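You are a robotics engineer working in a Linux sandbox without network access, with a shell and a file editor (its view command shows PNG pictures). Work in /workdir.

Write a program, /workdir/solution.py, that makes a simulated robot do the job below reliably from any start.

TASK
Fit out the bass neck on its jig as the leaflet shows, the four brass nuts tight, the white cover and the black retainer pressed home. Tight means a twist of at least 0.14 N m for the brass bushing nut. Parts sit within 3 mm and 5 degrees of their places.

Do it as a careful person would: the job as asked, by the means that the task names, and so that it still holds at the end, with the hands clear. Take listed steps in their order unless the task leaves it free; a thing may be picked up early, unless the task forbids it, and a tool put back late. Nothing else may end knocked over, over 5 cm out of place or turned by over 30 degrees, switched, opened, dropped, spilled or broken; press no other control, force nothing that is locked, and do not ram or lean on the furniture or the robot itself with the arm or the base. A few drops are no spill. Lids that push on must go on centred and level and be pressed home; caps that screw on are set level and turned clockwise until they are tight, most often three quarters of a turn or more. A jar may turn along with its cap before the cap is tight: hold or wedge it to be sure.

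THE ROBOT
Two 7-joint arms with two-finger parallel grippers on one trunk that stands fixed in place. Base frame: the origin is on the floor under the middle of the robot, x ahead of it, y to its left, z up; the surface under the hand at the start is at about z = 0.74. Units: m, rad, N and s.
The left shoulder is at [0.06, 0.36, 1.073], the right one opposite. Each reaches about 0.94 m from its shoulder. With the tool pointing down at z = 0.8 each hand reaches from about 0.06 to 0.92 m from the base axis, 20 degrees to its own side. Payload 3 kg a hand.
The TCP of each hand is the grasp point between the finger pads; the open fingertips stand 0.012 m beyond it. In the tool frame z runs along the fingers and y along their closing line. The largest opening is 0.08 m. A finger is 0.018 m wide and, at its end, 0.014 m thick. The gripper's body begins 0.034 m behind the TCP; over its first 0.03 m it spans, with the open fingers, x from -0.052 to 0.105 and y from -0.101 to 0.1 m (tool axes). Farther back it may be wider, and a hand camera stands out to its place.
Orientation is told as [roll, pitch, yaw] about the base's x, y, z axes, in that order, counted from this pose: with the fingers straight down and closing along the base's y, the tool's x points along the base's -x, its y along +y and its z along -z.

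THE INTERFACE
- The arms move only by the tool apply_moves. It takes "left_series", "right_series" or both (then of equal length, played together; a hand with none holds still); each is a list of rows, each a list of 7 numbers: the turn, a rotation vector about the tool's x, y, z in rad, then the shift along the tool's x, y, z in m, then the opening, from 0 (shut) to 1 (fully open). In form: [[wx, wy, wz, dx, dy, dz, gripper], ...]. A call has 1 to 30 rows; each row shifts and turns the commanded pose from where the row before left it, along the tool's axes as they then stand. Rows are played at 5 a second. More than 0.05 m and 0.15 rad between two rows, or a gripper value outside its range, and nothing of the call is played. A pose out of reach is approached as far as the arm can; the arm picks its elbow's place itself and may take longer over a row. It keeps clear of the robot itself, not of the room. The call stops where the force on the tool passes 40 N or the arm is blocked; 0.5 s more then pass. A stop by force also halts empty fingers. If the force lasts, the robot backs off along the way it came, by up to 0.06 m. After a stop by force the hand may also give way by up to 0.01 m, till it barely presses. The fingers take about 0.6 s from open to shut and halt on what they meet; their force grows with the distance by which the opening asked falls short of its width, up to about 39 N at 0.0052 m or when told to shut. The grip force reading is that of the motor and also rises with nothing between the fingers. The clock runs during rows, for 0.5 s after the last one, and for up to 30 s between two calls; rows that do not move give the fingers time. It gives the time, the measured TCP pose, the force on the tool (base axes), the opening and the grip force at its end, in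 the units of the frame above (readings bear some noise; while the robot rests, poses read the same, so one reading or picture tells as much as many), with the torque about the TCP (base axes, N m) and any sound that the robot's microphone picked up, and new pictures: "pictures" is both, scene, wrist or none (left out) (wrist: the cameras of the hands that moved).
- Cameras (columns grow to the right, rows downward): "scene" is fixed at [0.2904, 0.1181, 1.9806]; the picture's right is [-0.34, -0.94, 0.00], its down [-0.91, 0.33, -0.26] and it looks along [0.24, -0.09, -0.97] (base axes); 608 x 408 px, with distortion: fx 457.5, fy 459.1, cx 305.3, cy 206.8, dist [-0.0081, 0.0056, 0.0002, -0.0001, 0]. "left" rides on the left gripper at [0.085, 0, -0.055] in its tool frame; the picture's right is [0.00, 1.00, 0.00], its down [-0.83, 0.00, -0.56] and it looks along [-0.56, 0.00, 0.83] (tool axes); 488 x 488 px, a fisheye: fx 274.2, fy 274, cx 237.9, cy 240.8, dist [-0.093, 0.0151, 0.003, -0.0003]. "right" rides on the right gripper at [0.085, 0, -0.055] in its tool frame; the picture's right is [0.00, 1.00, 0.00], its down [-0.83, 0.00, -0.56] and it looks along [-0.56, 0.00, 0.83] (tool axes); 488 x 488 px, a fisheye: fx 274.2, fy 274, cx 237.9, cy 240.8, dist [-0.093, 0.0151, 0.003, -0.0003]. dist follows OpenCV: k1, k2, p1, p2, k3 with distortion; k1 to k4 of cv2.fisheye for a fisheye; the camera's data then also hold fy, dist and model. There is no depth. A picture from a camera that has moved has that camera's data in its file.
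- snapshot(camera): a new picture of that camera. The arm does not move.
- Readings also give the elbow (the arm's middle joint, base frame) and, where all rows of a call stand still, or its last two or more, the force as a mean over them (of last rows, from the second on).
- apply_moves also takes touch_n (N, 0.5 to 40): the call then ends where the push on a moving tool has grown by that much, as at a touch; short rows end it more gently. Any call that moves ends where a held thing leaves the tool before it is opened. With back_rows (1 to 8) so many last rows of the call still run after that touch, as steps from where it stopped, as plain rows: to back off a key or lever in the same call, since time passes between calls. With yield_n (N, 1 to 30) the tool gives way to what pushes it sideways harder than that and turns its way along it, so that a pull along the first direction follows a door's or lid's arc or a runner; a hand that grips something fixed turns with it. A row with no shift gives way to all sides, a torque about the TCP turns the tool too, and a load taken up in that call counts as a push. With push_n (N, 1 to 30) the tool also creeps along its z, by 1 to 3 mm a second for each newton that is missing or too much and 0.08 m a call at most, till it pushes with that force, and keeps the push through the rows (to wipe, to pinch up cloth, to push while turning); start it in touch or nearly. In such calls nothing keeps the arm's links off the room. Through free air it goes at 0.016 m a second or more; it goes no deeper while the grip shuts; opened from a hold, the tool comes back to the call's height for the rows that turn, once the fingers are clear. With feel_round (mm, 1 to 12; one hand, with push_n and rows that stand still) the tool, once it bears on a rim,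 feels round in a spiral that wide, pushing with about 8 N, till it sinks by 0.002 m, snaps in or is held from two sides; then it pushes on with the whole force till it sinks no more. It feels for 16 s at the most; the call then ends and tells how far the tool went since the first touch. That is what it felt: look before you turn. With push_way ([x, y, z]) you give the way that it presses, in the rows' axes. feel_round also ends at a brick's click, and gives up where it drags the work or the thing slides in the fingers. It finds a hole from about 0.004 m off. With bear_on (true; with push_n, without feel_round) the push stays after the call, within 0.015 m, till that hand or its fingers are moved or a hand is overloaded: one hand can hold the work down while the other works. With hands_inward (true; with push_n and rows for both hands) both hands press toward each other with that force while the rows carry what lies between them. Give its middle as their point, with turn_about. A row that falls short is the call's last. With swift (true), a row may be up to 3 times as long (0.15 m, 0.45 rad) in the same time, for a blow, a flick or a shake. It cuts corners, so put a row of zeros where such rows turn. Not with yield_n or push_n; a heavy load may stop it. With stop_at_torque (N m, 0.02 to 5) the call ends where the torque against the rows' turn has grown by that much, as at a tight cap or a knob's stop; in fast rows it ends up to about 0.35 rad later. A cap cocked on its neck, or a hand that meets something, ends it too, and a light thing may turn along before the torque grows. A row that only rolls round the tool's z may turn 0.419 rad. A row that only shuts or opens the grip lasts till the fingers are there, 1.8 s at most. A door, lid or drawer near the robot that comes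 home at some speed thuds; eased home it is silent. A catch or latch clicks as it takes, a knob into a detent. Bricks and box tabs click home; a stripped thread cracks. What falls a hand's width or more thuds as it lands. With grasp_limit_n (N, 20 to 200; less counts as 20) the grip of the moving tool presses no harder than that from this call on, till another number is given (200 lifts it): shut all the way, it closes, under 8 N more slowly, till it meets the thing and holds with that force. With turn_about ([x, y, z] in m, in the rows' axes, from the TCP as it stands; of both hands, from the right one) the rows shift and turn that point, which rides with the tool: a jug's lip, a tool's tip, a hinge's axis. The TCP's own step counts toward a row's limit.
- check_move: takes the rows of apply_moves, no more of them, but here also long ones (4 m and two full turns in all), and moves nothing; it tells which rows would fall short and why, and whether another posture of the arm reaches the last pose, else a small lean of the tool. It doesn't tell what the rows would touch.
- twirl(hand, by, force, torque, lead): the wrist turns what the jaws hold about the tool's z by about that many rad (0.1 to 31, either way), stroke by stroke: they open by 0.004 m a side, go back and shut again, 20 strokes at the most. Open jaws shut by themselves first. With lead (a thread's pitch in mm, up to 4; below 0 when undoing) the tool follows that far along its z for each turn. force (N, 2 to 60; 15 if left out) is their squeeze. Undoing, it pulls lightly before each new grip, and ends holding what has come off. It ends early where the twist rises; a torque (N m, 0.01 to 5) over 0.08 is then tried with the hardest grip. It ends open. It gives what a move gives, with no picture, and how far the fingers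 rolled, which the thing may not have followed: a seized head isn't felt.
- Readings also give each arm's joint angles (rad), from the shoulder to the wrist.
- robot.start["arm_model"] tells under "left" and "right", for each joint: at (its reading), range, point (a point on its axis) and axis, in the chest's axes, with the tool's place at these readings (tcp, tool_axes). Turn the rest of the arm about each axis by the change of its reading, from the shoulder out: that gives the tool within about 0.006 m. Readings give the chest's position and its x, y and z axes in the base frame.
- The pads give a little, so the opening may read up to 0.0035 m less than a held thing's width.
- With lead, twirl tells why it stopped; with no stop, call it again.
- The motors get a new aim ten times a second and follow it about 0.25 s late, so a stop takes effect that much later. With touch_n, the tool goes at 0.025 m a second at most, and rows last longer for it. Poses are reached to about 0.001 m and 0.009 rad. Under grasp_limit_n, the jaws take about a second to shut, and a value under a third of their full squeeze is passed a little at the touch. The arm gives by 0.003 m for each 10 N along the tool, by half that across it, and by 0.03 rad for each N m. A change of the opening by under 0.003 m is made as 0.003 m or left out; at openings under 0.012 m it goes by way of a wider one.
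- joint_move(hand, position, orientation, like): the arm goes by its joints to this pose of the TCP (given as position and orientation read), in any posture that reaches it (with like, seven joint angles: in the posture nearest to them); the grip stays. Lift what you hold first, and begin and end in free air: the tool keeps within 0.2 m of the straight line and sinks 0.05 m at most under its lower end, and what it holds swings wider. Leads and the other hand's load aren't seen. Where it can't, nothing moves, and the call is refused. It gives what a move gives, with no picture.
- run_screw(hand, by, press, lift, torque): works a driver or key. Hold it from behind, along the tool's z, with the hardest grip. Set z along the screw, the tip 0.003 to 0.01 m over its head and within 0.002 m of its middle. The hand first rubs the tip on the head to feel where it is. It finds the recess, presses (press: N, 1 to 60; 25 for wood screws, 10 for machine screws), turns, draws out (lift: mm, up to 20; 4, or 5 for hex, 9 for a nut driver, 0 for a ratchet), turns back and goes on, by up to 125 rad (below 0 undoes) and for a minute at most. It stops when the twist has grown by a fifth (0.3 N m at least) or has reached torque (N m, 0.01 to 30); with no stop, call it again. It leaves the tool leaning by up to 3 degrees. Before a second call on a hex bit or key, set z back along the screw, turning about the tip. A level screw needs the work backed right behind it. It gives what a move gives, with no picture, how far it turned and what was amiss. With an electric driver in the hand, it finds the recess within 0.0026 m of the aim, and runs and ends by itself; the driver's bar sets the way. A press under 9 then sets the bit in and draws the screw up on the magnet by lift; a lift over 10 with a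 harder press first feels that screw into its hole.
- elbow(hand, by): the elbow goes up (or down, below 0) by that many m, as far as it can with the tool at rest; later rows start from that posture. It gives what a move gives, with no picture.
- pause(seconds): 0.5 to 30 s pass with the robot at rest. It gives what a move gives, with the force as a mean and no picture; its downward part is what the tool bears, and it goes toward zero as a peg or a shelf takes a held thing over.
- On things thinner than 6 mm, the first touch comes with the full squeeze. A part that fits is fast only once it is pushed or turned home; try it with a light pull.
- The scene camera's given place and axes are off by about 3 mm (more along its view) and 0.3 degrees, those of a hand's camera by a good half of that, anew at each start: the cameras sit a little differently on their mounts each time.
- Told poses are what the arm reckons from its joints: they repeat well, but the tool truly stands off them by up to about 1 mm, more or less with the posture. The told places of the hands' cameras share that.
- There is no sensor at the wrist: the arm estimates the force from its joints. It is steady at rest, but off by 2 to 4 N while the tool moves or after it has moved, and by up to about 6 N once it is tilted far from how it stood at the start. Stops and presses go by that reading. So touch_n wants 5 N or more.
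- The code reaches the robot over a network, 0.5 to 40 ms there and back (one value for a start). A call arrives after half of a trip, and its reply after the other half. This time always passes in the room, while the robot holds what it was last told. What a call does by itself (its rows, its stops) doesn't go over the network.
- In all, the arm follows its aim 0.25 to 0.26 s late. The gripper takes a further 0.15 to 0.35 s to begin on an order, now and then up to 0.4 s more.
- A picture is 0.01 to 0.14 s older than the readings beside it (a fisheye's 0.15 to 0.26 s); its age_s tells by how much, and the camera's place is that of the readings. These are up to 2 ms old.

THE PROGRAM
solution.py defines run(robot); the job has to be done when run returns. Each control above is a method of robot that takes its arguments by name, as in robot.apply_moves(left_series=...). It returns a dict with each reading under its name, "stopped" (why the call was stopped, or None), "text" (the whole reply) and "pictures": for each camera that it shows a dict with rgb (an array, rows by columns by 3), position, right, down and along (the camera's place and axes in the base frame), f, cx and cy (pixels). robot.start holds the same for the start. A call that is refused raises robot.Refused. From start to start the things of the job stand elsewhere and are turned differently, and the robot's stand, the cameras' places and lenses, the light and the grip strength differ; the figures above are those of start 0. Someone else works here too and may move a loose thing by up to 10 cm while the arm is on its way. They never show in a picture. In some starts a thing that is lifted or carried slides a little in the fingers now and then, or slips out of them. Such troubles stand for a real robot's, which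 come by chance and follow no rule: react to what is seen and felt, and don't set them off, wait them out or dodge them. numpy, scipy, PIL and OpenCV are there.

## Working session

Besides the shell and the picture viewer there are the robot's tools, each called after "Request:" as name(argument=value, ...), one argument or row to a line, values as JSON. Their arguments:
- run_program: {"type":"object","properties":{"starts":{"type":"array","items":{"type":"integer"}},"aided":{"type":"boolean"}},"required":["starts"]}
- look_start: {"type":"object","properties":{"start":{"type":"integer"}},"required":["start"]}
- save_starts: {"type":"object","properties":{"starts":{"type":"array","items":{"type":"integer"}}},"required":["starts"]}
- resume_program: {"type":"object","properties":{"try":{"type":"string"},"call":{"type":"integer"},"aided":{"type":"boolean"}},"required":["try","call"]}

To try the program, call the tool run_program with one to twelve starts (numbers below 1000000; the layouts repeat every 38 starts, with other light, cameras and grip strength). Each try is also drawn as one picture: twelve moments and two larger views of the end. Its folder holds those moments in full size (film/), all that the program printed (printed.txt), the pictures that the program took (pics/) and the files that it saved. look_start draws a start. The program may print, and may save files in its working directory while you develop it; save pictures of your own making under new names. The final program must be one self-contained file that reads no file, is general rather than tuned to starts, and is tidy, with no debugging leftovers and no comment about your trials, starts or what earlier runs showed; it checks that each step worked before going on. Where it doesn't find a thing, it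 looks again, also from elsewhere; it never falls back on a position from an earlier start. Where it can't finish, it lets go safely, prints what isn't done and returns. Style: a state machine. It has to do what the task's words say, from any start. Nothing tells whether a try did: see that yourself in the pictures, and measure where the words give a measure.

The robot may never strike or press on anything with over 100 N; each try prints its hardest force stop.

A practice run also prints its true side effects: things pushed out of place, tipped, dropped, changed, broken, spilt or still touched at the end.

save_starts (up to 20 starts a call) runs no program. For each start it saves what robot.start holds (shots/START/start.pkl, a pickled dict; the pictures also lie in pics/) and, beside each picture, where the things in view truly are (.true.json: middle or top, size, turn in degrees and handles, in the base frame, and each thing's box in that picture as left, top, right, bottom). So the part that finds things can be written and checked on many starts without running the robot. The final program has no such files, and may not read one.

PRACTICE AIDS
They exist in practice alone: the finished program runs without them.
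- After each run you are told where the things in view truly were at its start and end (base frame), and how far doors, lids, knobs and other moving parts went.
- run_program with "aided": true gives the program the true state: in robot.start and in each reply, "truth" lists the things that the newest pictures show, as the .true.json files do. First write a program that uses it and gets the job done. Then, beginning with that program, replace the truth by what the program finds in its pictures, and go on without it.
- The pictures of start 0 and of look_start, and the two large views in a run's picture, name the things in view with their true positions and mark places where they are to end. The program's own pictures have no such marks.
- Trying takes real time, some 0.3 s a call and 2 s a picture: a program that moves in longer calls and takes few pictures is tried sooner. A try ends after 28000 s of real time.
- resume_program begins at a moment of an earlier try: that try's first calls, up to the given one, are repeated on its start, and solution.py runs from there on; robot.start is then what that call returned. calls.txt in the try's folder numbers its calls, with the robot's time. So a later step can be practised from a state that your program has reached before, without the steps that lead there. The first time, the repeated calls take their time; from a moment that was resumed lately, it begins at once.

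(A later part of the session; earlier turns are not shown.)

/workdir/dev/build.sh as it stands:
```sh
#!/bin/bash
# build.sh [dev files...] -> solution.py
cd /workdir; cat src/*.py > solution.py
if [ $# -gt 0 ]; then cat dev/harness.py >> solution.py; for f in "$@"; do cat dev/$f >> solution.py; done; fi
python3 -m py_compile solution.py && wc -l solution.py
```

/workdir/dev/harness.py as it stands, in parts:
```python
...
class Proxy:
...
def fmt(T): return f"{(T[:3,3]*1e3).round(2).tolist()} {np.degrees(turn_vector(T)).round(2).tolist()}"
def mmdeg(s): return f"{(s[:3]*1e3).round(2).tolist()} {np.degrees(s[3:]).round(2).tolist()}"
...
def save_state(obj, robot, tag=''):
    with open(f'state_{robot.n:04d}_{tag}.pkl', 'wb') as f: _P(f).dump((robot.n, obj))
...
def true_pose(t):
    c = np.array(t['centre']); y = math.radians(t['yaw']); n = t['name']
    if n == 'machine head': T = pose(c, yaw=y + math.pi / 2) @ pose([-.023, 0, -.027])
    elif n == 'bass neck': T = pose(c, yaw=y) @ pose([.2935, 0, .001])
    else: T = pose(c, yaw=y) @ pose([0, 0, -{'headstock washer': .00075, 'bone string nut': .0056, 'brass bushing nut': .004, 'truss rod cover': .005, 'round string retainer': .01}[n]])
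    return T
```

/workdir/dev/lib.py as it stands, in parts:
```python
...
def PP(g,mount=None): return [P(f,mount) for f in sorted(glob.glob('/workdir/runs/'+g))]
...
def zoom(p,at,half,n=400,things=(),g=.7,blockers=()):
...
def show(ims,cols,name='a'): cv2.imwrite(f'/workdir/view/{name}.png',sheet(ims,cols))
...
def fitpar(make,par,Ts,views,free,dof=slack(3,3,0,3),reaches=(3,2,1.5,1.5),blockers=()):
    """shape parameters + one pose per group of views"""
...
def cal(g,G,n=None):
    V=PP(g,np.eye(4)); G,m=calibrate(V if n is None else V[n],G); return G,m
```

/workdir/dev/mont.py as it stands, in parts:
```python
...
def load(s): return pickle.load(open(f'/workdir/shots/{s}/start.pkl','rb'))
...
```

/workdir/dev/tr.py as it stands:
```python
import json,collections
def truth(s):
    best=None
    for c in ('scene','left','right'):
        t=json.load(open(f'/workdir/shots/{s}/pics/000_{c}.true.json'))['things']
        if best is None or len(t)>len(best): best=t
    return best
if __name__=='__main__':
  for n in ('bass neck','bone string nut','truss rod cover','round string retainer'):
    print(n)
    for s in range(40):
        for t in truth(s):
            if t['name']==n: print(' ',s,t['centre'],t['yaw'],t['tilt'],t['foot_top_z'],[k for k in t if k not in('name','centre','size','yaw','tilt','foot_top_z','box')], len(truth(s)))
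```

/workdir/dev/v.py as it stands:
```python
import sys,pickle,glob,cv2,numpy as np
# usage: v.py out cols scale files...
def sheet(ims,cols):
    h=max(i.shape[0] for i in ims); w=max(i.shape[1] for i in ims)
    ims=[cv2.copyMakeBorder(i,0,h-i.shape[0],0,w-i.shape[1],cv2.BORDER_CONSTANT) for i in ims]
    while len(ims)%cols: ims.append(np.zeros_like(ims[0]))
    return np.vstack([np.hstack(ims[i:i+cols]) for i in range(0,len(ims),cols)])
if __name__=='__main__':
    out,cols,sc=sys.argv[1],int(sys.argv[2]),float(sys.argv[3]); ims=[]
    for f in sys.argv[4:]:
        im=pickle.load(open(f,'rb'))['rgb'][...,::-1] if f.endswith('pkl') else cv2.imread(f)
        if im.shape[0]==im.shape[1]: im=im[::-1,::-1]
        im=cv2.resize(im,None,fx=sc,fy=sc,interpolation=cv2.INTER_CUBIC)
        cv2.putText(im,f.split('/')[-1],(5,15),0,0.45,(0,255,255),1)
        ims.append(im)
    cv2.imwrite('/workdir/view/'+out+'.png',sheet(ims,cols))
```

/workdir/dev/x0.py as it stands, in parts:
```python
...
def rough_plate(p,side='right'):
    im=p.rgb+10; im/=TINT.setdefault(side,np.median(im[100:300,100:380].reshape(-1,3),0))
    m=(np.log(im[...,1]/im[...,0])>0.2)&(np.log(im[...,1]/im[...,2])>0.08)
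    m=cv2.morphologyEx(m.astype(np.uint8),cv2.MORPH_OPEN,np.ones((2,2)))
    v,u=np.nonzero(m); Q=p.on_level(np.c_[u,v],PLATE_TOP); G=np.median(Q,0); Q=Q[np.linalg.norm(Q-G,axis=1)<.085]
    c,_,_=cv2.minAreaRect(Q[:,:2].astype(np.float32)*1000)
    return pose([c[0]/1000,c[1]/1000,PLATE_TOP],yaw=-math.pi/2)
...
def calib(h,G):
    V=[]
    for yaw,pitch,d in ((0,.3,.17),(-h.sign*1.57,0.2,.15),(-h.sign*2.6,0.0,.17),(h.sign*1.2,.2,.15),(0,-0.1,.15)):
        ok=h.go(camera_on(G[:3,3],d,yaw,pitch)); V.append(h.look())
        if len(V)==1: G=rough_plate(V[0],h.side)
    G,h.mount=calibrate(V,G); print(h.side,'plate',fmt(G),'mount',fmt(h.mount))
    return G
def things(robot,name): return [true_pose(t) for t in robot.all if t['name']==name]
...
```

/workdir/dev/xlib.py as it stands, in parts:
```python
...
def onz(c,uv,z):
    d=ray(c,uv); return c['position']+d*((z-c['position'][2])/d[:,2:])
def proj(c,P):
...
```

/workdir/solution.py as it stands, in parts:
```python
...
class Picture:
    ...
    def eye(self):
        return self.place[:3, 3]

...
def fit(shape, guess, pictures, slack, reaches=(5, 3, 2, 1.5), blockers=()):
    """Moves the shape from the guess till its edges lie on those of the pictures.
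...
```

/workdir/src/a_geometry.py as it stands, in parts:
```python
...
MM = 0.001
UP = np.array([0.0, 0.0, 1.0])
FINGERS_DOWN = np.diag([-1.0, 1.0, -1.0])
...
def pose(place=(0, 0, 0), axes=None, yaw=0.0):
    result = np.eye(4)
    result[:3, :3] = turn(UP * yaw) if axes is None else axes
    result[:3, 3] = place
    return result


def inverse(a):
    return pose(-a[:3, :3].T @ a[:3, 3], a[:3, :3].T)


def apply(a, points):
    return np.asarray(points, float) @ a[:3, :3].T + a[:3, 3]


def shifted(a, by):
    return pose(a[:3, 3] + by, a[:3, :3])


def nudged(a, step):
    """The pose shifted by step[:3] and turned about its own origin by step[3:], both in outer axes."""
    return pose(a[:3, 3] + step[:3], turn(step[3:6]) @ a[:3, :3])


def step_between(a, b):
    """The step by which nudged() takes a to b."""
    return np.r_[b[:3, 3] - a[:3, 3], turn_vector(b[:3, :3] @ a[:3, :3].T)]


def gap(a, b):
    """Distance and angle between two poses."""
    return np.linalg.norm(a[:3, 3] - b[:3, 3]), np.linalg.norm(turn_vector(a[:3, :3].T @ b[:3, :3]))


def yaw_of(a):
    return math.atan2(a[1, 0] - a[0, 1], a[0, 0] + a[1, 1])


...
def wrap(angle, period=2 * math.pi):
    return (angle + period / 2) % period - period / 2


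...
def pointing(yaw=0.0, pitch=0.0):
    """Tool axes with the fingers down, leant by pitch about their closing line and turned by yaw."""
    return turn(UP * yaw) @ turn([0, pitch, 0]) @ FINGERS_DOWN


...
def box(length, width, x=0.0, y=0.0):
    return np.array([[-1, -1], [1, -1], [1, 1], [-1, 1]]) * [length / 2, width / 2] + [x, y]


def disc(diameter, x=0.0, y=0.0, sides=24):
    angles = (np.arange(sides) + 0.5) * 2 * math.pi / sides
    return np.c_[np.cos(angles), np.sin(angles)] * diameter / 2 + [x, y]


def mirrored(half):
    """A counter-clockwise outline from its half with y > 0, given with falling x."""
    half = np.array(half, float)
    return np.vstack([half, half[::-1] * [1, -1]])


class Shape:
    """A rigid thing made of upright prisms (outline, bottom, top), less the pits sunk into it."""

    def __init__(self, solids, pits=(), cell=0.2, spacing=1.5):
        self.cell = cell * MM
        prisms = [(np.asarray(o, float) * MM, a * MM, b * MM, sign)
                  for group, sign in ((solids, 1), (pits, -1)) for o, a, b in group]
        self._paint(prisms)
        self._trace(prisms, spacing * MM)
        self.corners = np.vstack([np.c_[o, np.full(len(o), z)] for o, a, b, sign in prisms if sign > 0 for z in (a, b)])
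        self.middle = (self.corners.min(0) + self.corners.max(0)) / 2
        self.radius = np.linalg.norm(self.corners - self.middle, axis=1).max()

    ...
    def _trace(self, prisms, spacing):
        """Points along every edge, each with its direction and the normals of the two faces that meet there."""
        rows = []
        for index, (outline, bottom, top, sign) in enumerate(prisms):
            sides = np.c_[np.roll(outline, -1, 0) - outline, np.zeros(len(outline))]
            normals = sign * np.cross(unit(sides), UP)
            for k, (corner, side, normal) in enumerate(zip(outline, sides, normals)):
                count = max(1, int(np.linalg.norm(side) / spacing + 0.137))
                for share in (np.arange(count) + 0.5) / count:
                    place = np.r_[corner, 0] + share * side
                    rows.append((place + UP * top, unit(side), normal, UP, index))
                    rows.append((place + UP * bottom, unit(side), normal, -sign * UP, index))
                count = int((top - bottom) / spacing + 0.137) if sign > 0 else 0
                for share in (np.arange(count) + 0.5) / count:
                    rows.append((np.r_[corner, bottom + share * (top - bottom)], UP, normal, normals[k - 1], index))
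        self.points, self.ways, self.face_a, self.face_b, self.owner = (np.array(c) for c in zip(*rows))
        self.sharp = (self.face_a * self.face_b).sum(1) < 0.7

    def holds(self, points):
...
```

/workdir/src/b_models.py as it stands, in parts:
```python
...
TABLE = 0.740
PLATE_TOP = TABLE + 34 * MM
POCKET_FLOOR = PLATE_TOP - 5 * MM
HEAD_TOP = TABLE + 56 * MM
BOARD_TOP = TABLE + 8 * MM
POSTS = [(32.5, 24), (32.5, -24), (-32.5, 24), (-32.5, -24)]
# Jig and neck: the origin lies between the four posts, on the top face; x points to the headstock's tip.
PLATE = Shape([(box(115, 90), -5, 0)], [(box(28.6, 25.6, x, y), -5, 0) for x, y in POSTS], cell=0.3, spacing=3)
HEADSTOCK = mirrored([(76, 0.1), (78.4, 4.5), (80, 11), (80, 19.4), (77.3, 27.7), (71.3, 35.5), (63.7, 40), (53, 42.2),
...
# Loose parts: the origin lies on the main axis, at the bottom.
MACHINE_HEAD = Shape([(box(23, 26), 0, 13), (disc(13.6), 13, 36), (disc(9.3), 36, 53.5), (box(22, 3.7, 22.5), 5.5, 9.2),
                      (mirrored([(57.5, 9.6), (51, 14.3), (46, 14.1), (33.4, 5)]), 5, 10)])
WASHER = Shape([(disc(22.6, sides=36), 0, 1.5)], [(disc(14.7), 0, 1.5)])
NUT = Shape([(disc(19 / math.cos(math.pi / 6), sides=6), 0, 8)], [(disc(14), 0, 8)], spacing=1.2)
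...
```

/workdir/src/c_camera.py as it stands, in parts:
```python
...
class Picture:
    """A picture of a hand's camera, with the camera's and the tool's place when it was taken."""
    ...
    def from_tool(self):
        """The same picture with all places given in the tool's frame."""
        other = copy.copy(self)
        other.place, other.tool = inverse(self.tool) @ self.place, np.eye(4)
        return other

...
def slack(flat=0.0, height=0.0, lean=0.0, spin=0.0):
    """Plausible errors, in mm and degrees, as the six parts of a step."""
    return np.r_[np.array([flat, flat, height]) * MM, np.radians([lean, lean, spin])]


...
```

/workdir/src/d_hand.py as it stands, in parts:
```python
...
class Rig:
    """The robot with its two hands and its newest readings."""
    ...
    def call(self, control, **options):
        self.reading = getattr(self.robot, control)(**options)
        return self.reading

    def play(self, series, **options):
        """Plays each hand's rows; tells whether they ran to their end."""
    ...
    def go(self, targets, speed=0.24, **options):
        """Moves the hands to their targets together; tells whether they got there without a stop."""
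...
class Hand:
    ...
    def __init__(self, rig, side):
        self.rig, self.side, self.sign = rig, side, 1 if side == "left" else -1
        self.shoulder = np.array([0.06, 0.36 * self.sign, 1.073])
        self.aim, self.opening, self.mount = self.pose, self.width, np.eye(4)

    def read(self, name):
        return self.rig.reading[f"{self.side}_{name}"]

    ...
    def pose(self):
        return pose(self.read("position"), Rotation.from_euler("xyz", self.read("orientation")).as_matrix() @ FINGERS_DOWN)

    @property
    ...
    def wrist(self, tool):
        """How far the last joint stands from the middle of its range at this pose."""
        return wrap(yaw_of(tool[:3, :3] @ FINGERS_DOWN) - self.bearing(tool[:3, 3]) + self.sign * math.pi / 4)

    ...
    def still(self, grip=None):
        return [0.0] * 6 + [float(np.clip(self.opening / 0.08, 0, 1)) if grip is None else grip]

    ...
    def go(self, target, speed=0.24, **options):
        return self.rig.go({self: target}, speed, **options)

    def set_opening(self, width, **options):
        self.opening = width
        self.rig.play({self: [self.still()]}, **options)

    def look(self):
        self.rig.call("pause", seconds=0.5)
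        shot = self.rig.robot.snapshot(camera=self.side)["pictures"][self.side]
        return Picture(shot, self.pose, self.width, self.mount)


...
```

View /workdir/view/a.png

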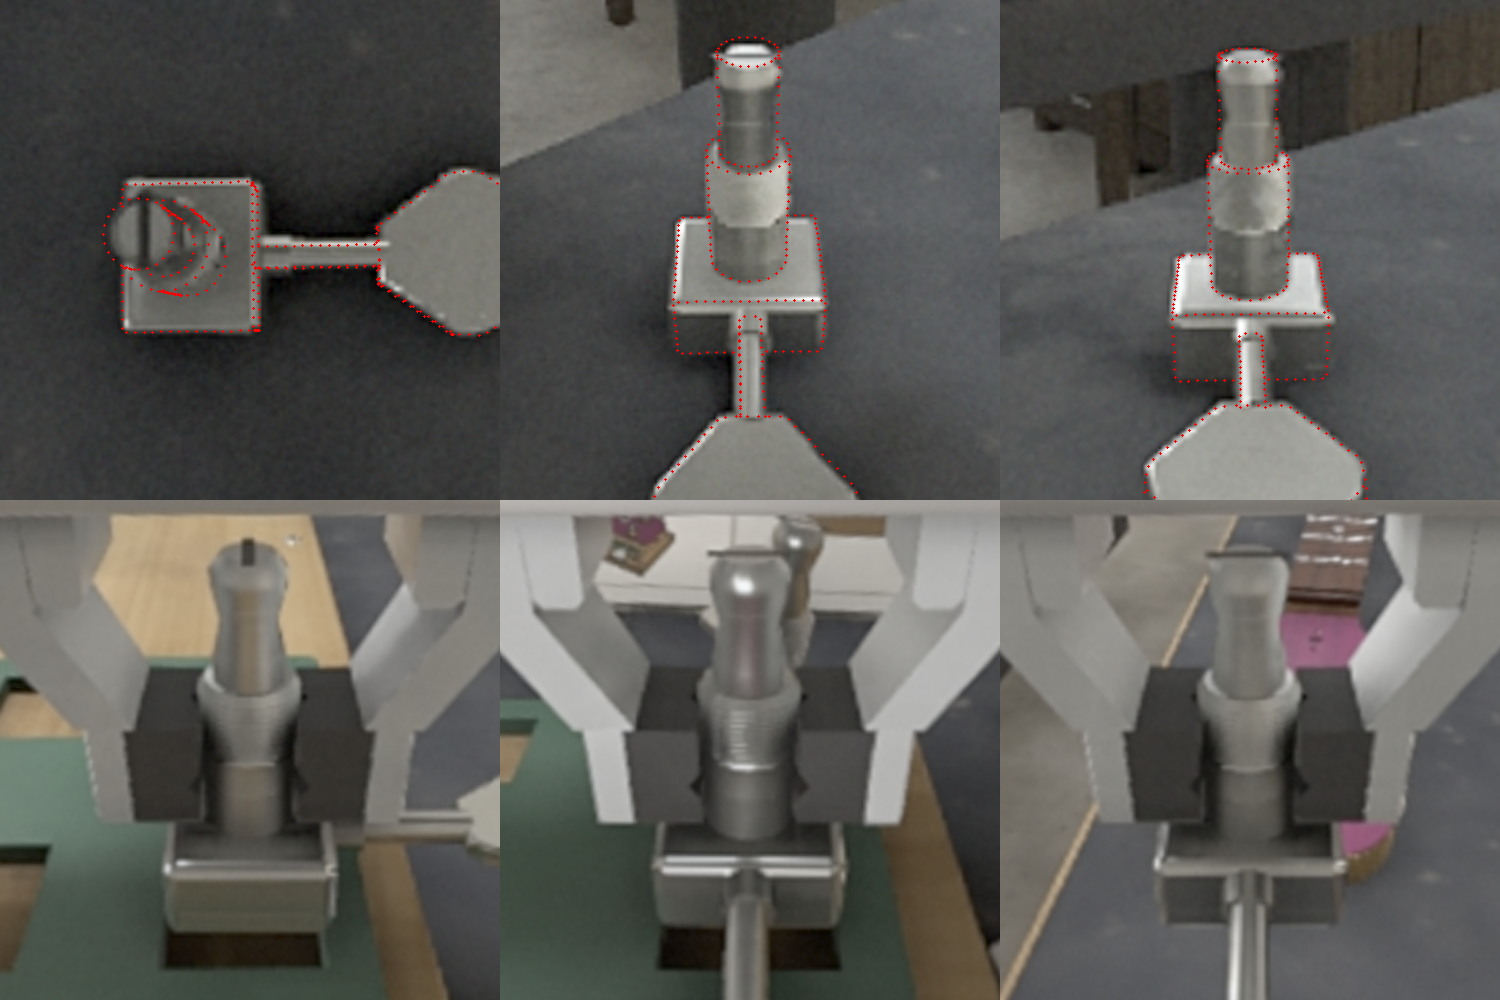

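```bash
cd /workdir && python3 - <<'E'
s=open('src/a_geometry.py').read()
s=s.replace("def __init__(self, solids, pits=(), cell=0.2, spacing=1.5):","def __init__(self, solids, pits=(), cell=0.2, spacing=1.5, creases=True):")
s=s.replace("        self._trace(prisms, spacing * MM)\n","        self._trace(prisms, spacing * MM)\n        self.sharp = creases & ((self.face_a * self.face_b).sum(1) < 0.7)\n")
s=s.replace("        self.sharp = (self.face_a * self.face_b).sum(1) < 0.7\n","")
open('src/a_geometry.py','w').write(s)
E
cd dev; cat > m6.py <<'E'
from lib import *
G,m=cal('005*/*green.pkl',pose([0.7158,-0.0775,0.774],yaw=-np.pi/2))
def mh(p):
    key=mirrored([(p['k3'],p['w3']),(p['k2'],p['w2']),(p['k1b'],p['w1b']),(p['k1'],p['w1'])])
    return Shape([(box(p['a'],p['b']),p['z0'],p['h']),(disc(p['d1']),13,25),(disc(p['d2']),p['z1'],p['z2']),(disc(p['d3']),35,48),(disc(p['d4']),p['z3'],p['z4']),
      (box(16,p['ws'],25.5),p['kz']-p['ws']/2,p['kz']+p['ws']/2),(key,p['kb'],p['kt'])],creases=False)
par=dict(a=23.4,b=26.4,z0=.4,h=12.7,d1=12.6,z1=25,d2=13.6,z2=35,d3=9,d4=10,z3=48,z4=52.4,k1=33.4,w1=5,k1b=46,w1b=14,k2=51,w2=14.3,k3=57.5,w3=9.6,ws=4,kz=7,kb=5,kt=9.5)
V=PP('005*/*_mh.pkl',m)
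yaw=np.radians(-39.2); Ts=[pose([.52477,-.45666,.74],yaw=yaw)]*len(V); views=[[v] for v in V]
for run,G in (('008_start7',pose([.61406,-.02659,.774],yaw=np.radians(-89.96))),('008_start5',pose([.56612,.07245,.774],yaw=np.radians(-89.91)))):
    W=PP(run+'/p*.pkl')
    for k in range(4):
        v=W[6+4*k]; c=[t for t in v.truth if 'mach' in t['name']]; t=min(c,key=lambda t:np.linalg.norm(np.array(t['centre'])-v.tool[:3,3]))
        if W[7+4*k].width<.01: continue
        Ts.append(pose(t['centre'],yaw=np.radians(t['yaw']+90))@pose([-.023,0,-.027])); views.append([v])
        g=pose([*v.tool[:2,3],.769],v.tool[:3,:3])
        Ts.append(inverse(g)@Ts[-1]); views.append([x.from_tool() for x in W[7+4*k:9+4*k]])
T0=list(Ts)
Ts=[fit(mh(par),T,vs,slack(1,.5,0,1),(4,3,2)).place for T,vs in zip(Ts,views)]
par,Ts=fitpar(mh,par,Ts,views,[k for k in par if k not in('k1b','k2')],slack(2,.5,0,2),(2,2,1.5,1.5))
for a,b in zip(T0,Ts): print((step_between(a,b)*[1e3,1e3,1e3,57,57,57]).round(2))
show([zoom(vs[-1],apply(T,[0.012,0,.022]),.042,300,[(mh(par),T)]) for T,vs in zip(Ts,views)][:15],5)
E
python3 m6.py
```

```text
{'a': 23.73, 'b': 26.83, 'z0': -0.08, 'h': 11.97, 'd1': 13.86, 'z1': 25.44, 'd2': 13.8, 'z2': 35.03, 'd3': 9.05, 'd4': 9.36, 'z3': 47.43, 'z4': 51.99, 'k1': 33.42, 'w1': 4.95, 'k1b': 46.0, 'w1b': 13.94, 'k2': 51.0, 'w2': 14.04, 'k3': 57.42, 'w3': 10.23, 'ws': 4.37, 'kz': 6.45, 'kb': 7.33, 'kt': 10.11} support 0.599
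[ 0.73  0.21  0.21 -0.    0.   -0.28]
[-0.3  -0.01 -0.25 -0.    0.   -0.5 ]
[-0.83  0.71 -0.33 -0.   -0.   -0.23]
[ 0.25  0.58  0.19 -0.   -0.   -0.23]
[ 0.11  0.88 -0.02 -0.   -0.   -0.24]
[-0.46 -0.77  1.1   0.    0.    0.01]
[ 0.87  0.91 -0.45  0.    0.   -0.51]
[-0.81 -0.21 -0.45 -0.    0.   -0.09]
[-1.05  1.36  0.13 -0.    0.   -0.04]
[-0.22 -0.9   0.89  0.    0.    0.24]
[-2.46  1.17 -0.09  0.   -0.    0.07]
[-1.61  0.79  1.07 -0.   -0.    0.3 ]
[-1.13 -0.24 -0.71 -0.    0.   -0.36]
[ 0.41 -0.42 -0.02 -0.   -0.    0.98]
[-1.59 -0.3  -0.76  0.    0.    1.01]
[ 1.45 -0.3  -0.57 -0.    0.    0.12]
[-0.69 -0.09 -0.04 -0.    0.    0.6 ]
[ 0.79  0.42 -0.84 -0.    0.    0.24]
[-1.15 -1.31  0.07  0.    0.    0.27]
```

View /workdir/view/a.png

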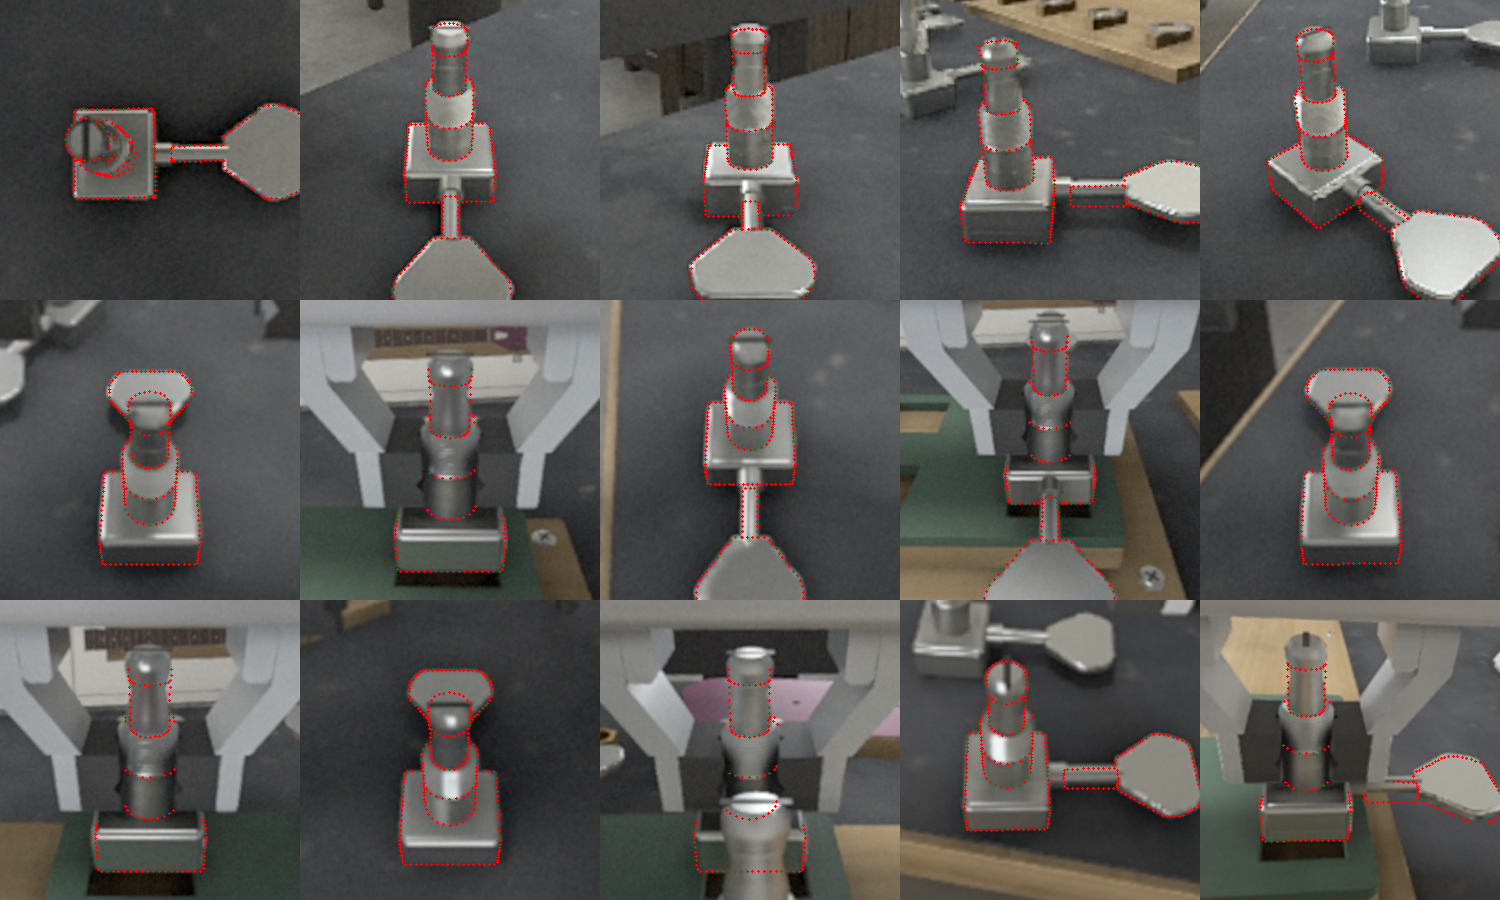

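```bash
cd /workdir && python3 - <<'E'
s=open('src/b_models.py').read()
a=s.index('MACHINE_HEAD ='); b=s.index('WASHER =')
s=s[:a]+'''MACHINE_HEAD = Shape([(box(23.7, 26.8), 0, 12.4), (disc(13.8), 12.4, 35.2), (disc(9.2), 35.2, 52.3),
                      (box(22, 3.8, 22.5), 7.2, 10), (mirrored([(57.4, 10.2), (51, 14), (46, 14), (33.4, 5)]), 7.3, 10.2)],
                     creases=False)
'''+s[b:]
s=s.replace('PLATE_TOP = TABLE + 34','PLATE_TOP = TABLE + 35').replace('HEAD_TOP = TABLE + 56','HEAD_TOP = TABLE + 57')
open('src/b_models.py','w').write(s)
s=open('src/d_hand.py').read()
s=s.replace('''        self.aim, self.opening, self.mount = self.pose, self.width, np.eye(4)
''','''        self.mount, self.bias = np.eye(4), np.zeros(6)
        self.aim, self.opening = self.pose, self.width
''')
s=s.replace('''        return pose(self.read("position"), Rotation.from_euler("xyz", self.read("orientation")).as_matrix() @ FINGERS_DOWN)
''','''        axes = Rotation.from_euler("xyz", self.read("orientation")).as_matrix() @ FINGERS_DOWN
        return nudged(pose(self.read("position"), axes), self.bias)
''')
s=s.replace('''        return Picture(shot, self.pose, self.width, self.mount)
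''','''        picture = Picture(shot, self.width, self.mount)
        self.bias = self.bias + step_between(self.pose, picture.tool)
        return picture
''')
open('src/d_hand.py','w').write(s)
E
cat > dev/x2.py <<'E'
def run(robot):
    robot=Proxy(robot); rig=Rig(robot); R,L=rig.right,rig.left
    rng=np.random.default_rng(1)
    rig.go({L:pose([.45,.5,1.10],pointing(0,.15)),R:pose([.5,-.2,1.1],pointing(0,.15))})
    G=rough_plate(R.look()); G=calib(R,G)
    T=pose([.6,-.15,.9],pointing(0.5,0)); R.go(T); T=R.look().tool; R.aim=T
    def path(ps):
        rows=[]
        for p in ps: rows+=R.rows(R.aim,p,1); R.aim=p
        rig.play({R:rows})
    def loc(T,P): return np.round((inverse(T)@P)[:3,3]*1e3,2).tolist()
    for i in range(7):
        d=rng.integers(-2,3,3); path([R.aim@pose(d*MM)]); p=R.look(); print('int',d,loc(R.aim,p.tool))
    for i in range(6):
        d=rng.integers(-2,3,3); path([shifted(R.aim,d*MM)]); p=R.look(); print('base int',d,np.round((p.tool-R.aim)[:3,3]*1e3,2))
    R.set_opening(0)
    for name,spot in (('table',[-.2,-.085,-.035]),('plate',[0,0,0]),('jig',[-.15,0,-.017])):
        P=apply(G,spot); R.go(pose(P+UP*.08,pointing())); R.go(pose(P+UP*.016,pointing())); R.look(); out=[]
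        for k in range(8):
            R.go(shifted(R.aim,-UP*MM)); rig.call('pause',seconds=.5); out.append((round(R.aim[2,3]*1e3,1),round(R.pose[2,3]*1e3,1),R.read('force')[2]))
        print(name,[(float(a),float(b),c) for a,b,c in out],R.look().tool[2,3]); R.go(shifted(R.aim,UP*.08))
E
dev/build.sh x0.py x2.py
```

```text
570 solution.py
```

Request:
run_program(
  starts=[7],
  aided=true,
)

```text
start 7: the program ran to its end; ended at 112 s after 130 calls; force stops 0; side effects: none; picture: runs/011_start7/film.png
truly, at the start (base frame, m): machine head middle [0.455, -0.222, 0.767], turned 21.0 degrees; machine head middle [0.392, -0.187, 0.767], turned 174.0 degrees; machine head middle [0.391, -0.36, 0.767], turned 26.0 degrees; machine head middle [0.48, -0.367, 0.767], turned -118.0 degrees; bass neck middle [0.46, 0.326, 0.753], turned -96.0 degrees; headstock washer middle [0.58, -0.193, 0.757], turned -85.0 degrees; headstock washer middle [0.585, -0.245, 0.757], turned -85.0 degrees; headstock washer middle [0.589, -0.297, 0.757], turned -85.0 degrees; headstock washer middle [0.593, -0.349, 0.757], turned -85.0 degrees; bone string nut middle [0.818, -0.229, 0.746], turned 142.0 degrees; brass bushing nut middle [0.516, -0.146, 0.744], turned 110.0 degrees; brass bushing nut middle [0.464, -0.088, 0.744], turned -147.0 degrees; brass bushing nut middle [0.438, -0.292, 0.744], turned -27.0 degrees; brass bushing nut middle [0.611, -0.473, 0.744], turned 171.0 degrees; truss rod cover middle [0.535, -0.091, 0.745], turned -73.0 degrees; round string retainer middle [0.525, -0.446, 0.75], turned -63.0 degrees
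truly, at the end (base frame, m): machine head middle [0.455, -0.222, 0.767], turned 21.0 degrees; machine head middle [0.392, -0.187, 0.767], turned 174.0 degrees; machine head middle [0.391, -0.36, 0.767], turned 26.0 degrees; machine head middle [0.48, -0.367, 0.767], turned -118.0 degrees; bass neck middle [0.46, 0.326, 0.753], turned -96.0 degrees; headstock washer middle [0.58, -0.193, 0.757], turned -85.0 degrees; headstock washer middle [0.585, -0.245, 0.757], turned -85.0 degrees; headstock washer middle [0.589, -0.297, 0.757], turned -85.0 degrees; headstock washer middle [0.593, -0.349, 0.757], turned -85.0 degrees; bone string nut middle [0.818, -0.229, 0.746], turned 142.0 degrees; brass bushing nut middle [0.516, -0.146, 0.744], turned 110.0 degrees; brass bushing nut middle [0.464, -0.088, 0.744], turned -147.0 degrees; brass bushing nut middle [0.438, -0.292, 0.744], turned -27.0 degrees; brass bushing nut middle [0.611, -0.473, 0.744], turned 171.0 degrees; truss rod cover middle [0.535, -0.091, 0.745], turned -73.0 degrees; round string retainer middle [0.525, -0.446, 0.75], turned -63.0 degrees
right plate [614.07, -26.63, 775.0] [-0.0, -0.0, -90.0] mount [-0.37, -0.38, 4.79] [-0.08, 0.0, 0.0]
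int [0 0 1] [-0.01, -0.0, -1.11]
int [ 2 -2 -2] [-0.4, -0.29, -0.51]
int [ 2  2 -1] [-0.06, -0.53, -0.34]
int [-1  2  0] [0.08, -0.18, -0.54]
int [-1  2 -1] [-0.15, -0.58, -0.63]
int [0 1 0] [-0.01, -0.32, -0.52]
int [-2 -2  2] [-0.37, 0.14, -0.82]
base int [1 2 0] [ 0.36 -0.32  0.82]
base int [ 2 -1  0] [ 0.15 -0.39  0.73]
base int [ 1 -2 -1] [-0.14  0.4   0.73]
base int [-2  0  2] [0.24 0.19 0.41]
base int [-2 -1  0] [0.25 0.19 0.31]
base int [ 2 -1  0] [ 0.17 -0.04  0.52]
table [(755.0, 755.2, 0.3), (754.0, 754.2, 0.2), (753.0, 753.5, 0.7), (752.0, 752.0, 0.9), (751.0, 751.7, 2.8), (750.0, 751.7, 5.7), (749.0, 751.7, 7.6), (748.0, 751.7, 9.6)] 0.7518075358651144
plate [(790.0, 790.3, -0.8), (789.0, 789.5, -1.0), (788.0, 788.3, -0.3), (787.0, 787.6, 0.1), (786.0, 787.6, 2.7), (785.0, 787.5, 4.9), (784.0, 787.5, 6.7), (783.0, 787.5, 9.0)] 0.7872429919508385
jig [(773.0, 773.3, -0.4), (772.0, 772.2, 0.5), (771.0, 771.2, -0.2), (770.0, 770.3, 0.6), (769.0, 770.2, 3.5), (768.0, 770.2, 5.7), (767.0, 770.2, 7.5), (766.0, 770.2, 9.3)] 0.7700193524009186
```

```bash
cd /workdir && sed -i 's/PLATE_TOP = TABLE + 35 \* MM/PLATE_TOP = TABLE + 35.5 * MM/; s/POCKET_FLOOR = PLATE_TOP - 5 \* MM/POCKET_FLOOR = TABLE + 30 * MM/; s/PLATE = Shape(\[(box(115, 90), -5, 0)\], \[(box(28.6, 25.6, x, y), -5, 0)/PLATE = Shape([(box(115, 90), -5.5, 0)], [(box(28.6, 25.6, x, y), -5.5, 0)/' src/b_models.py && cd dev && python3 - <<'E'
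import pickle,numpy as np,cv2
from xlib import *
from tr import truth
out={}
for s in range(38):
    st=pickle.load(open(f'/workdir/shots/{s}/start.pkl','rb')); T=truth(s)
    W=np.mean([t['centre'] for t in T if 'washer' in t['name']],0); N=[t for t in T if 'neck' in t['name']][0]
    best=None
    for cn in ('scene','left','right'):
        c=st['pictures'][cn]; im=c['rgb'].astype(float)+10
        ref=proj(c,np.array([[W[0]+dx,W[1]+dy,.74] for dx in np.linspace(-.2,.2,15) for dy in np.linspace(-.1,.5,15)])).astype(int)
        ref=ref[(ref>0).all(1)&(ref[:,0]<im.shape[1])&(ref[:,1]<390)]
        if len(ref)<20: continue
        im/=np.median(im[ref[:,1],ref[:,0]],0)
        m=(np.log(im[...,1]/im[...,0])>0.2)&(np.log(im[...,1]/im[...,2])>0.08)
        m=cv2.morphologyEx(m.astype(np.uint8),cv2.MORPH_OPEN,np.ones((2,2))); v,u=np.nonzero(m)
        if len(u)<20: continue
        Q=onz(c,np.c_[u,v],.775); Q=Q[np.linalg.norm(Q[:,:2]-W[:2]-[.04,.23],axis=1)<.15]
        if len(Q)<20: continue
        lo,hi=np.percentile(Q,2,0),np.percentile(Q,98,0); sz=np.prod((hi-lo)[:2]); 
        if best is None or abs(sz-.0093)<best[0]: best=(abs(sz-.0093),(lo+hi)/2,cn)
    if best is None: print(s,'none',W.round(3),N['centre']); continue
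    G=best[1]; out[s]=G
    print(s,G[:2].round(3),'q',round(best[0]*1e3,1),'R %.2f L %.2f'%(np.hypot(G[0]-.06,G[1]+.36),np.hypot(G[0]-.06,G[1]-.36)),'neck',np.round(np.array(N['centre'][:2])-G[:2],2),N['yaw'],'far part R %.2f'%max(np.hypot(t['centre'][0]-.06,t['centre'][1]+.36) for t in T if 'neck' not in t['name']))
pickle.dump(out,open('G.pkl','wb'))
E
```

```text
0 [ 0.661 -0.026] q 0.0 R 0.69 L 0.71 neck [-0.18  0.34] -92.0 far part R 0.82
1 [0.665 0.073] q 0.2 R 0.74 L 0.67 neck [-0.17  0.32] -91.0 far part R 0.79
2 [ 0.615 -0.026] q 0.1 R 0.65 L 0.68 neck [-0.21  0.29] -90.0 far part R 0.76
3 [ 0.665 -0.075] q 0.9 R 0.67 L 0.75 neck [-0.14  0.29] -87.0 far part R 0.72
4 [ 0.615 -0.026] q 0.5 R 0.65 L 0.68 neck [-0.18  0.31] -88.0 far part R 0.72
5 [0.567 0.074] q 0.9 R 0.67 L 0.58 neck [-0.18  0.24] -93.0 far part R 0.66
6 [ 0.567 -0.079] q 1.2 R 0.58 L 0.67 neck [-0.19  0.31] -89.0 far part R 0.68
7 [ 0.616 -0.023] q 0.3 R 0.65 L 0.68 neck [-0.16  0.35] -96.0 far part R 0.77
8 [ 0.614 -0.027] q 0.0 R 0.65 L 0.68 neck [-0.16  0.28] -86.0 far part R 0.76
9 [ 0.715 -0.078] q 0.1 R 0.71 L 0.79 neck [-0.2   0.33] -91.0 far part R 0.85
10 [0.663 0.073] q 0.0 R 0.74 L 0.67 neck [-0.16  0.27] -92.0 far part R 0.81
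11 [ 0.665 -0.027] q 0.0 R 0.69 L 0.72 neck [-0.19  0.33] -91.0 far part R 0.84
12 [0.615 0.023] q 0.2 R 0.67 L 0.65 neck [-0.15  0.3 ] -91.0 far part R 0.82
13 [ 0.562 -0.026] q 0.1 R 0.60 L 0.63 neck [-0.16  0.32] -88.0 far part R 0.68
14 [0.619 0.019] q 0.0 R 0.68 L 0.65 neck [-0.19  0.34] -90.0 far part R 0.72
15 [0.615 0.073] q 0.3 R 0.70 L 0.63 neck [-0.16  0.32] -91.0 far part R 0.83
16 [0.567 0.026] q 0.4 R 0.64 L 0.61 neck [-0.18  0.3 ] -90.0 far part R 0.76
17 [0.561 0.02 ] q 0.2 R 0.63 L 0.61 neck [-0.19  0.33] -88.0 far part R 0.72
18 [0.663 0.065] q 0.3 R 0.74 L 0.67 neck [-0.18  0.33] -91.0 far part R 0.85
19 [ 0.767 -0.081] q 0.3 R 0.76 L 0.83 neck [-0.19  0.31] -89.0 far part R 0.87
20 [ 0.665 -0.076] q 0.2 R 0.67 L 0.75 neck [-0.2   0.33] -90.0 far part R 0.75
21 [0.617 0.076] q 0.5 R 0.71 L 0.63 neck [-0.17  0.27] -91.0 far part R 0.85
22 [0.666 0.069] q 0.1 R 0.74 L 0.67 neck [-0.19  0.26] -90.0 far part R 0.76
23 [0.664 0.026] q 0.6 R 0.72 L 0.69 neck [-0.18  0.33] -91.0 far part R 0.78
24 [0.714 0.027] q 0.1 R 0.76 L 0.73 neck [-0.14  0.27] -87.0 far part R 0.89
25 [ 0.717 -0.075] q 0.1 R 0.72 L 0.79 neck [-0.17  0.31] -91.0 far part R 0.83
26 [ 0.667 -0.076] q 0.1 R 0.67 L 0.75 neck [-0.13  0.31] -94.0 far part R 0.84
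27 [0.52  0.172] q 1.6 R 0.70 L 0.50 neck [-0.17  0.3 ] -95.0 far part R 0.75
28 [ 0.569 -0.025] q 0.4 R 0.61 L 0.64 neck [-0.19  0.33] -90.0 far part R 0.71
29 [0.574 0.073] q 2.3 R 0.67 L 0.59 neck [-0.16  0.33] -89.0 far part R 0.79
30 [0.572 0.014] q 0.4 R 0.63 L 0.62 neck [-0.21  0.3 ] -89.0 far part R 0.73
31 [0.717 0.023] q 0.6 R 0.76 L 0.74 neck [-0.19  0.34] -93.0 far part R 0.83
32 [0.666 0.022] q 0.2 R 0.72 L 0.69 neck [-0.15  0.31] -87.0 far part R 0.85
33 [0.697 0.108] q 0.1 R 0.79 L 0.69 neck [-0.17  0.32] -88.0 far part R 0.81
34 [ 0.569 -0.079] q 1.1 R 0.58 L 0.67 neck [-0.2   0.31] -88.0 far part R 0.72
35 [ 0.716 -0.029] q 0.2 R 0.73 L 0.76 neck [-0.19  0.34] -87.0 far part R 0.89
36 [ 0.568 -0.023] q 0.5 R 0.61 L 0.64 neck [-0.17  0.26] -90.0 far part R 0.73
37 [0.614 0.121] q 0.1 R 0.73 L 0.60 neck [-0.16  0.26] -89.0 far part R 0.85
```

```bash
cd /workdir && cat >> dev/x0.py <<'E'
def land(h,T,tol=0.3e-3,n=6):
    """re-approach till within tol sideways"""
    off=np.zeros(6); errs=[]
    aim=T
    for i in range(n):
        if i: h.go(nudged(aim,np.r_[.002,.002,.003,0,0,0]))
        h.go(aim); p=h.look(); e=step_between(T,p.tool)
        if np.linalg.norm(e[:2])<tol and np.linalg.norm(e[3:])<.008: break
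        errs.append(step_between(aim,p.tool)); aim=nudged(T,-np.mean(errs,0))
    print('   land',i,mmdeg(e)); return p
def fresh(robot,name,near):
    c=[true_pose(t) for t in robot.truth if t['name']==name]
    return min(c,key=lambda T:np.linalg.norm(T[:2,3]-near[:2,3]))
def heading(T): return yaw_of(T[:3,:3]@FINGERS_DOWN)
def travel(h,T,z=.87):
    if h.aim[2,3]<z-.003: h.go(pose([*h.aim[:2,3],z],h.aim[:3,:3]))
    h.go(pose([*T[:2,3],max(z,T[2,3])],T[:3,:3]))
    if T[2,3]<z: h.go(T,.15)
def say(h,tag): print('   ',tag,fmt(h.pose)[:28],'F',h.read('force'),'w',h.width,h.read('grasp_force'),(h.rig.reading['stopped'] or '')[:60],[l for l in h.rig.reading['text'].split('\n') if l.startswith(('sound','heard','feel','felt','note'))])
def do_mh(robot,R,G):
    for M,(px,py) in zip(things(robot,'machine head'),POSTS):
        goal=G@pose([px*MM,py*MM,POCKET_FLOOR-PLATE_TOP],yaw=math.copysign(math.pi/2,py))
        R.opening=.04
        for k in range(2):
            dy=wrap(yaw_of(goal)-yaw_of(M))
            def cost(y): return max(abs(R.wrist(pose(M[:3,3],pointing(y)))),abs(R.wrist(pose(goal[:3,3],pointing(y+dy)))))
            y=min((yaw_of(M)+k*math.pi/2 for k in range(4)),key=cost)
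            travel(R,pose([*M[:2,3],.83],pointing(y))); p=R.look(); M2=fresh(robot,'machine head',M)
            if gap(M,M2)[0]<.003: break
            M=M2
        f=fit(MACHINE_HEAD,M,[p],slack(3,0,0,4)); print('MH',mmdeg(step_between(M,f.place)),round(f.support,2),'rel yaw',round(math.degrees(wrap(y-yaw_of(M))))); M=f.place
        T=pose(M[:3,3]+UP*.029,pointing(y)); R.go(T,.1); p=R.look()
        R.set_opening(0); held=inverse(p.tool)@M; held[1,3]=0
        travel(R,shifted(goal@inverse(held),UP*.009))
        p=land(R,shifted(goal@inverse(held),UP*.009),.5e-3); f=fit(MACHINE_HEAD,held,[p.from_tool()],slack(1.5,.3,0,3)); print('   in hand',mmdeg(step_between(held,f.place)),round(f.support,2))
        ok=R.go(shifted(R.aim,-UP*.013),.02,touch_n=7); e=step_between(goal,R.pose@held); print('   down',ok,mmdeg(e))
        if e[2]>.002:
            rig=R.rig; rig.play({R:[R.still()]*3},push_n=8,feel_round=3); R.aim=R.pose; print('   feel',mmdeg(step_between(goal,R.pose@held)),rig.reading['text'].split('\n')[0][:300])
        R.set_opening(.024); R.go(shifted(R.aim,UP*.06),.12)
        f=fit(MACHINE_HEAD,goal,[R.look()],slack(2,0,0,4),blockers=[(PLATE,G)]); print('   placed',mmdeg(step_between(goal,f.place)),round(f.support,2))
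E
cat > dev/x1.py <<'E'
def run(robot):
    robot=Proxy(robot); rig=Rig(robot); R,L=rig.right,rig.left
    rig.go({L:pose([.5,.3,1.10],pointing(0,.15)),R:pose([.5,-.2,1.1],pointing(0,.15))})
    G=rough_plate(R.look()); robot.all=robot.truth; rough_plate(L.look(),'left')
    R.go(pose([.45,-.4,1.0],pointing())); G2=calib(L,G); travel(L,pose([.45,.5,1.0],pointing()))
    G=calib(R,G)
    do_mh(robot,R,G)
    R.go(pose([.5,-.35,1.0],pointing(0,0)))
    save_state((rig,G,robot.all),robot,'mh')
E
dev/build.sh x0.py x1.py
```

```text
598 solution.py
```

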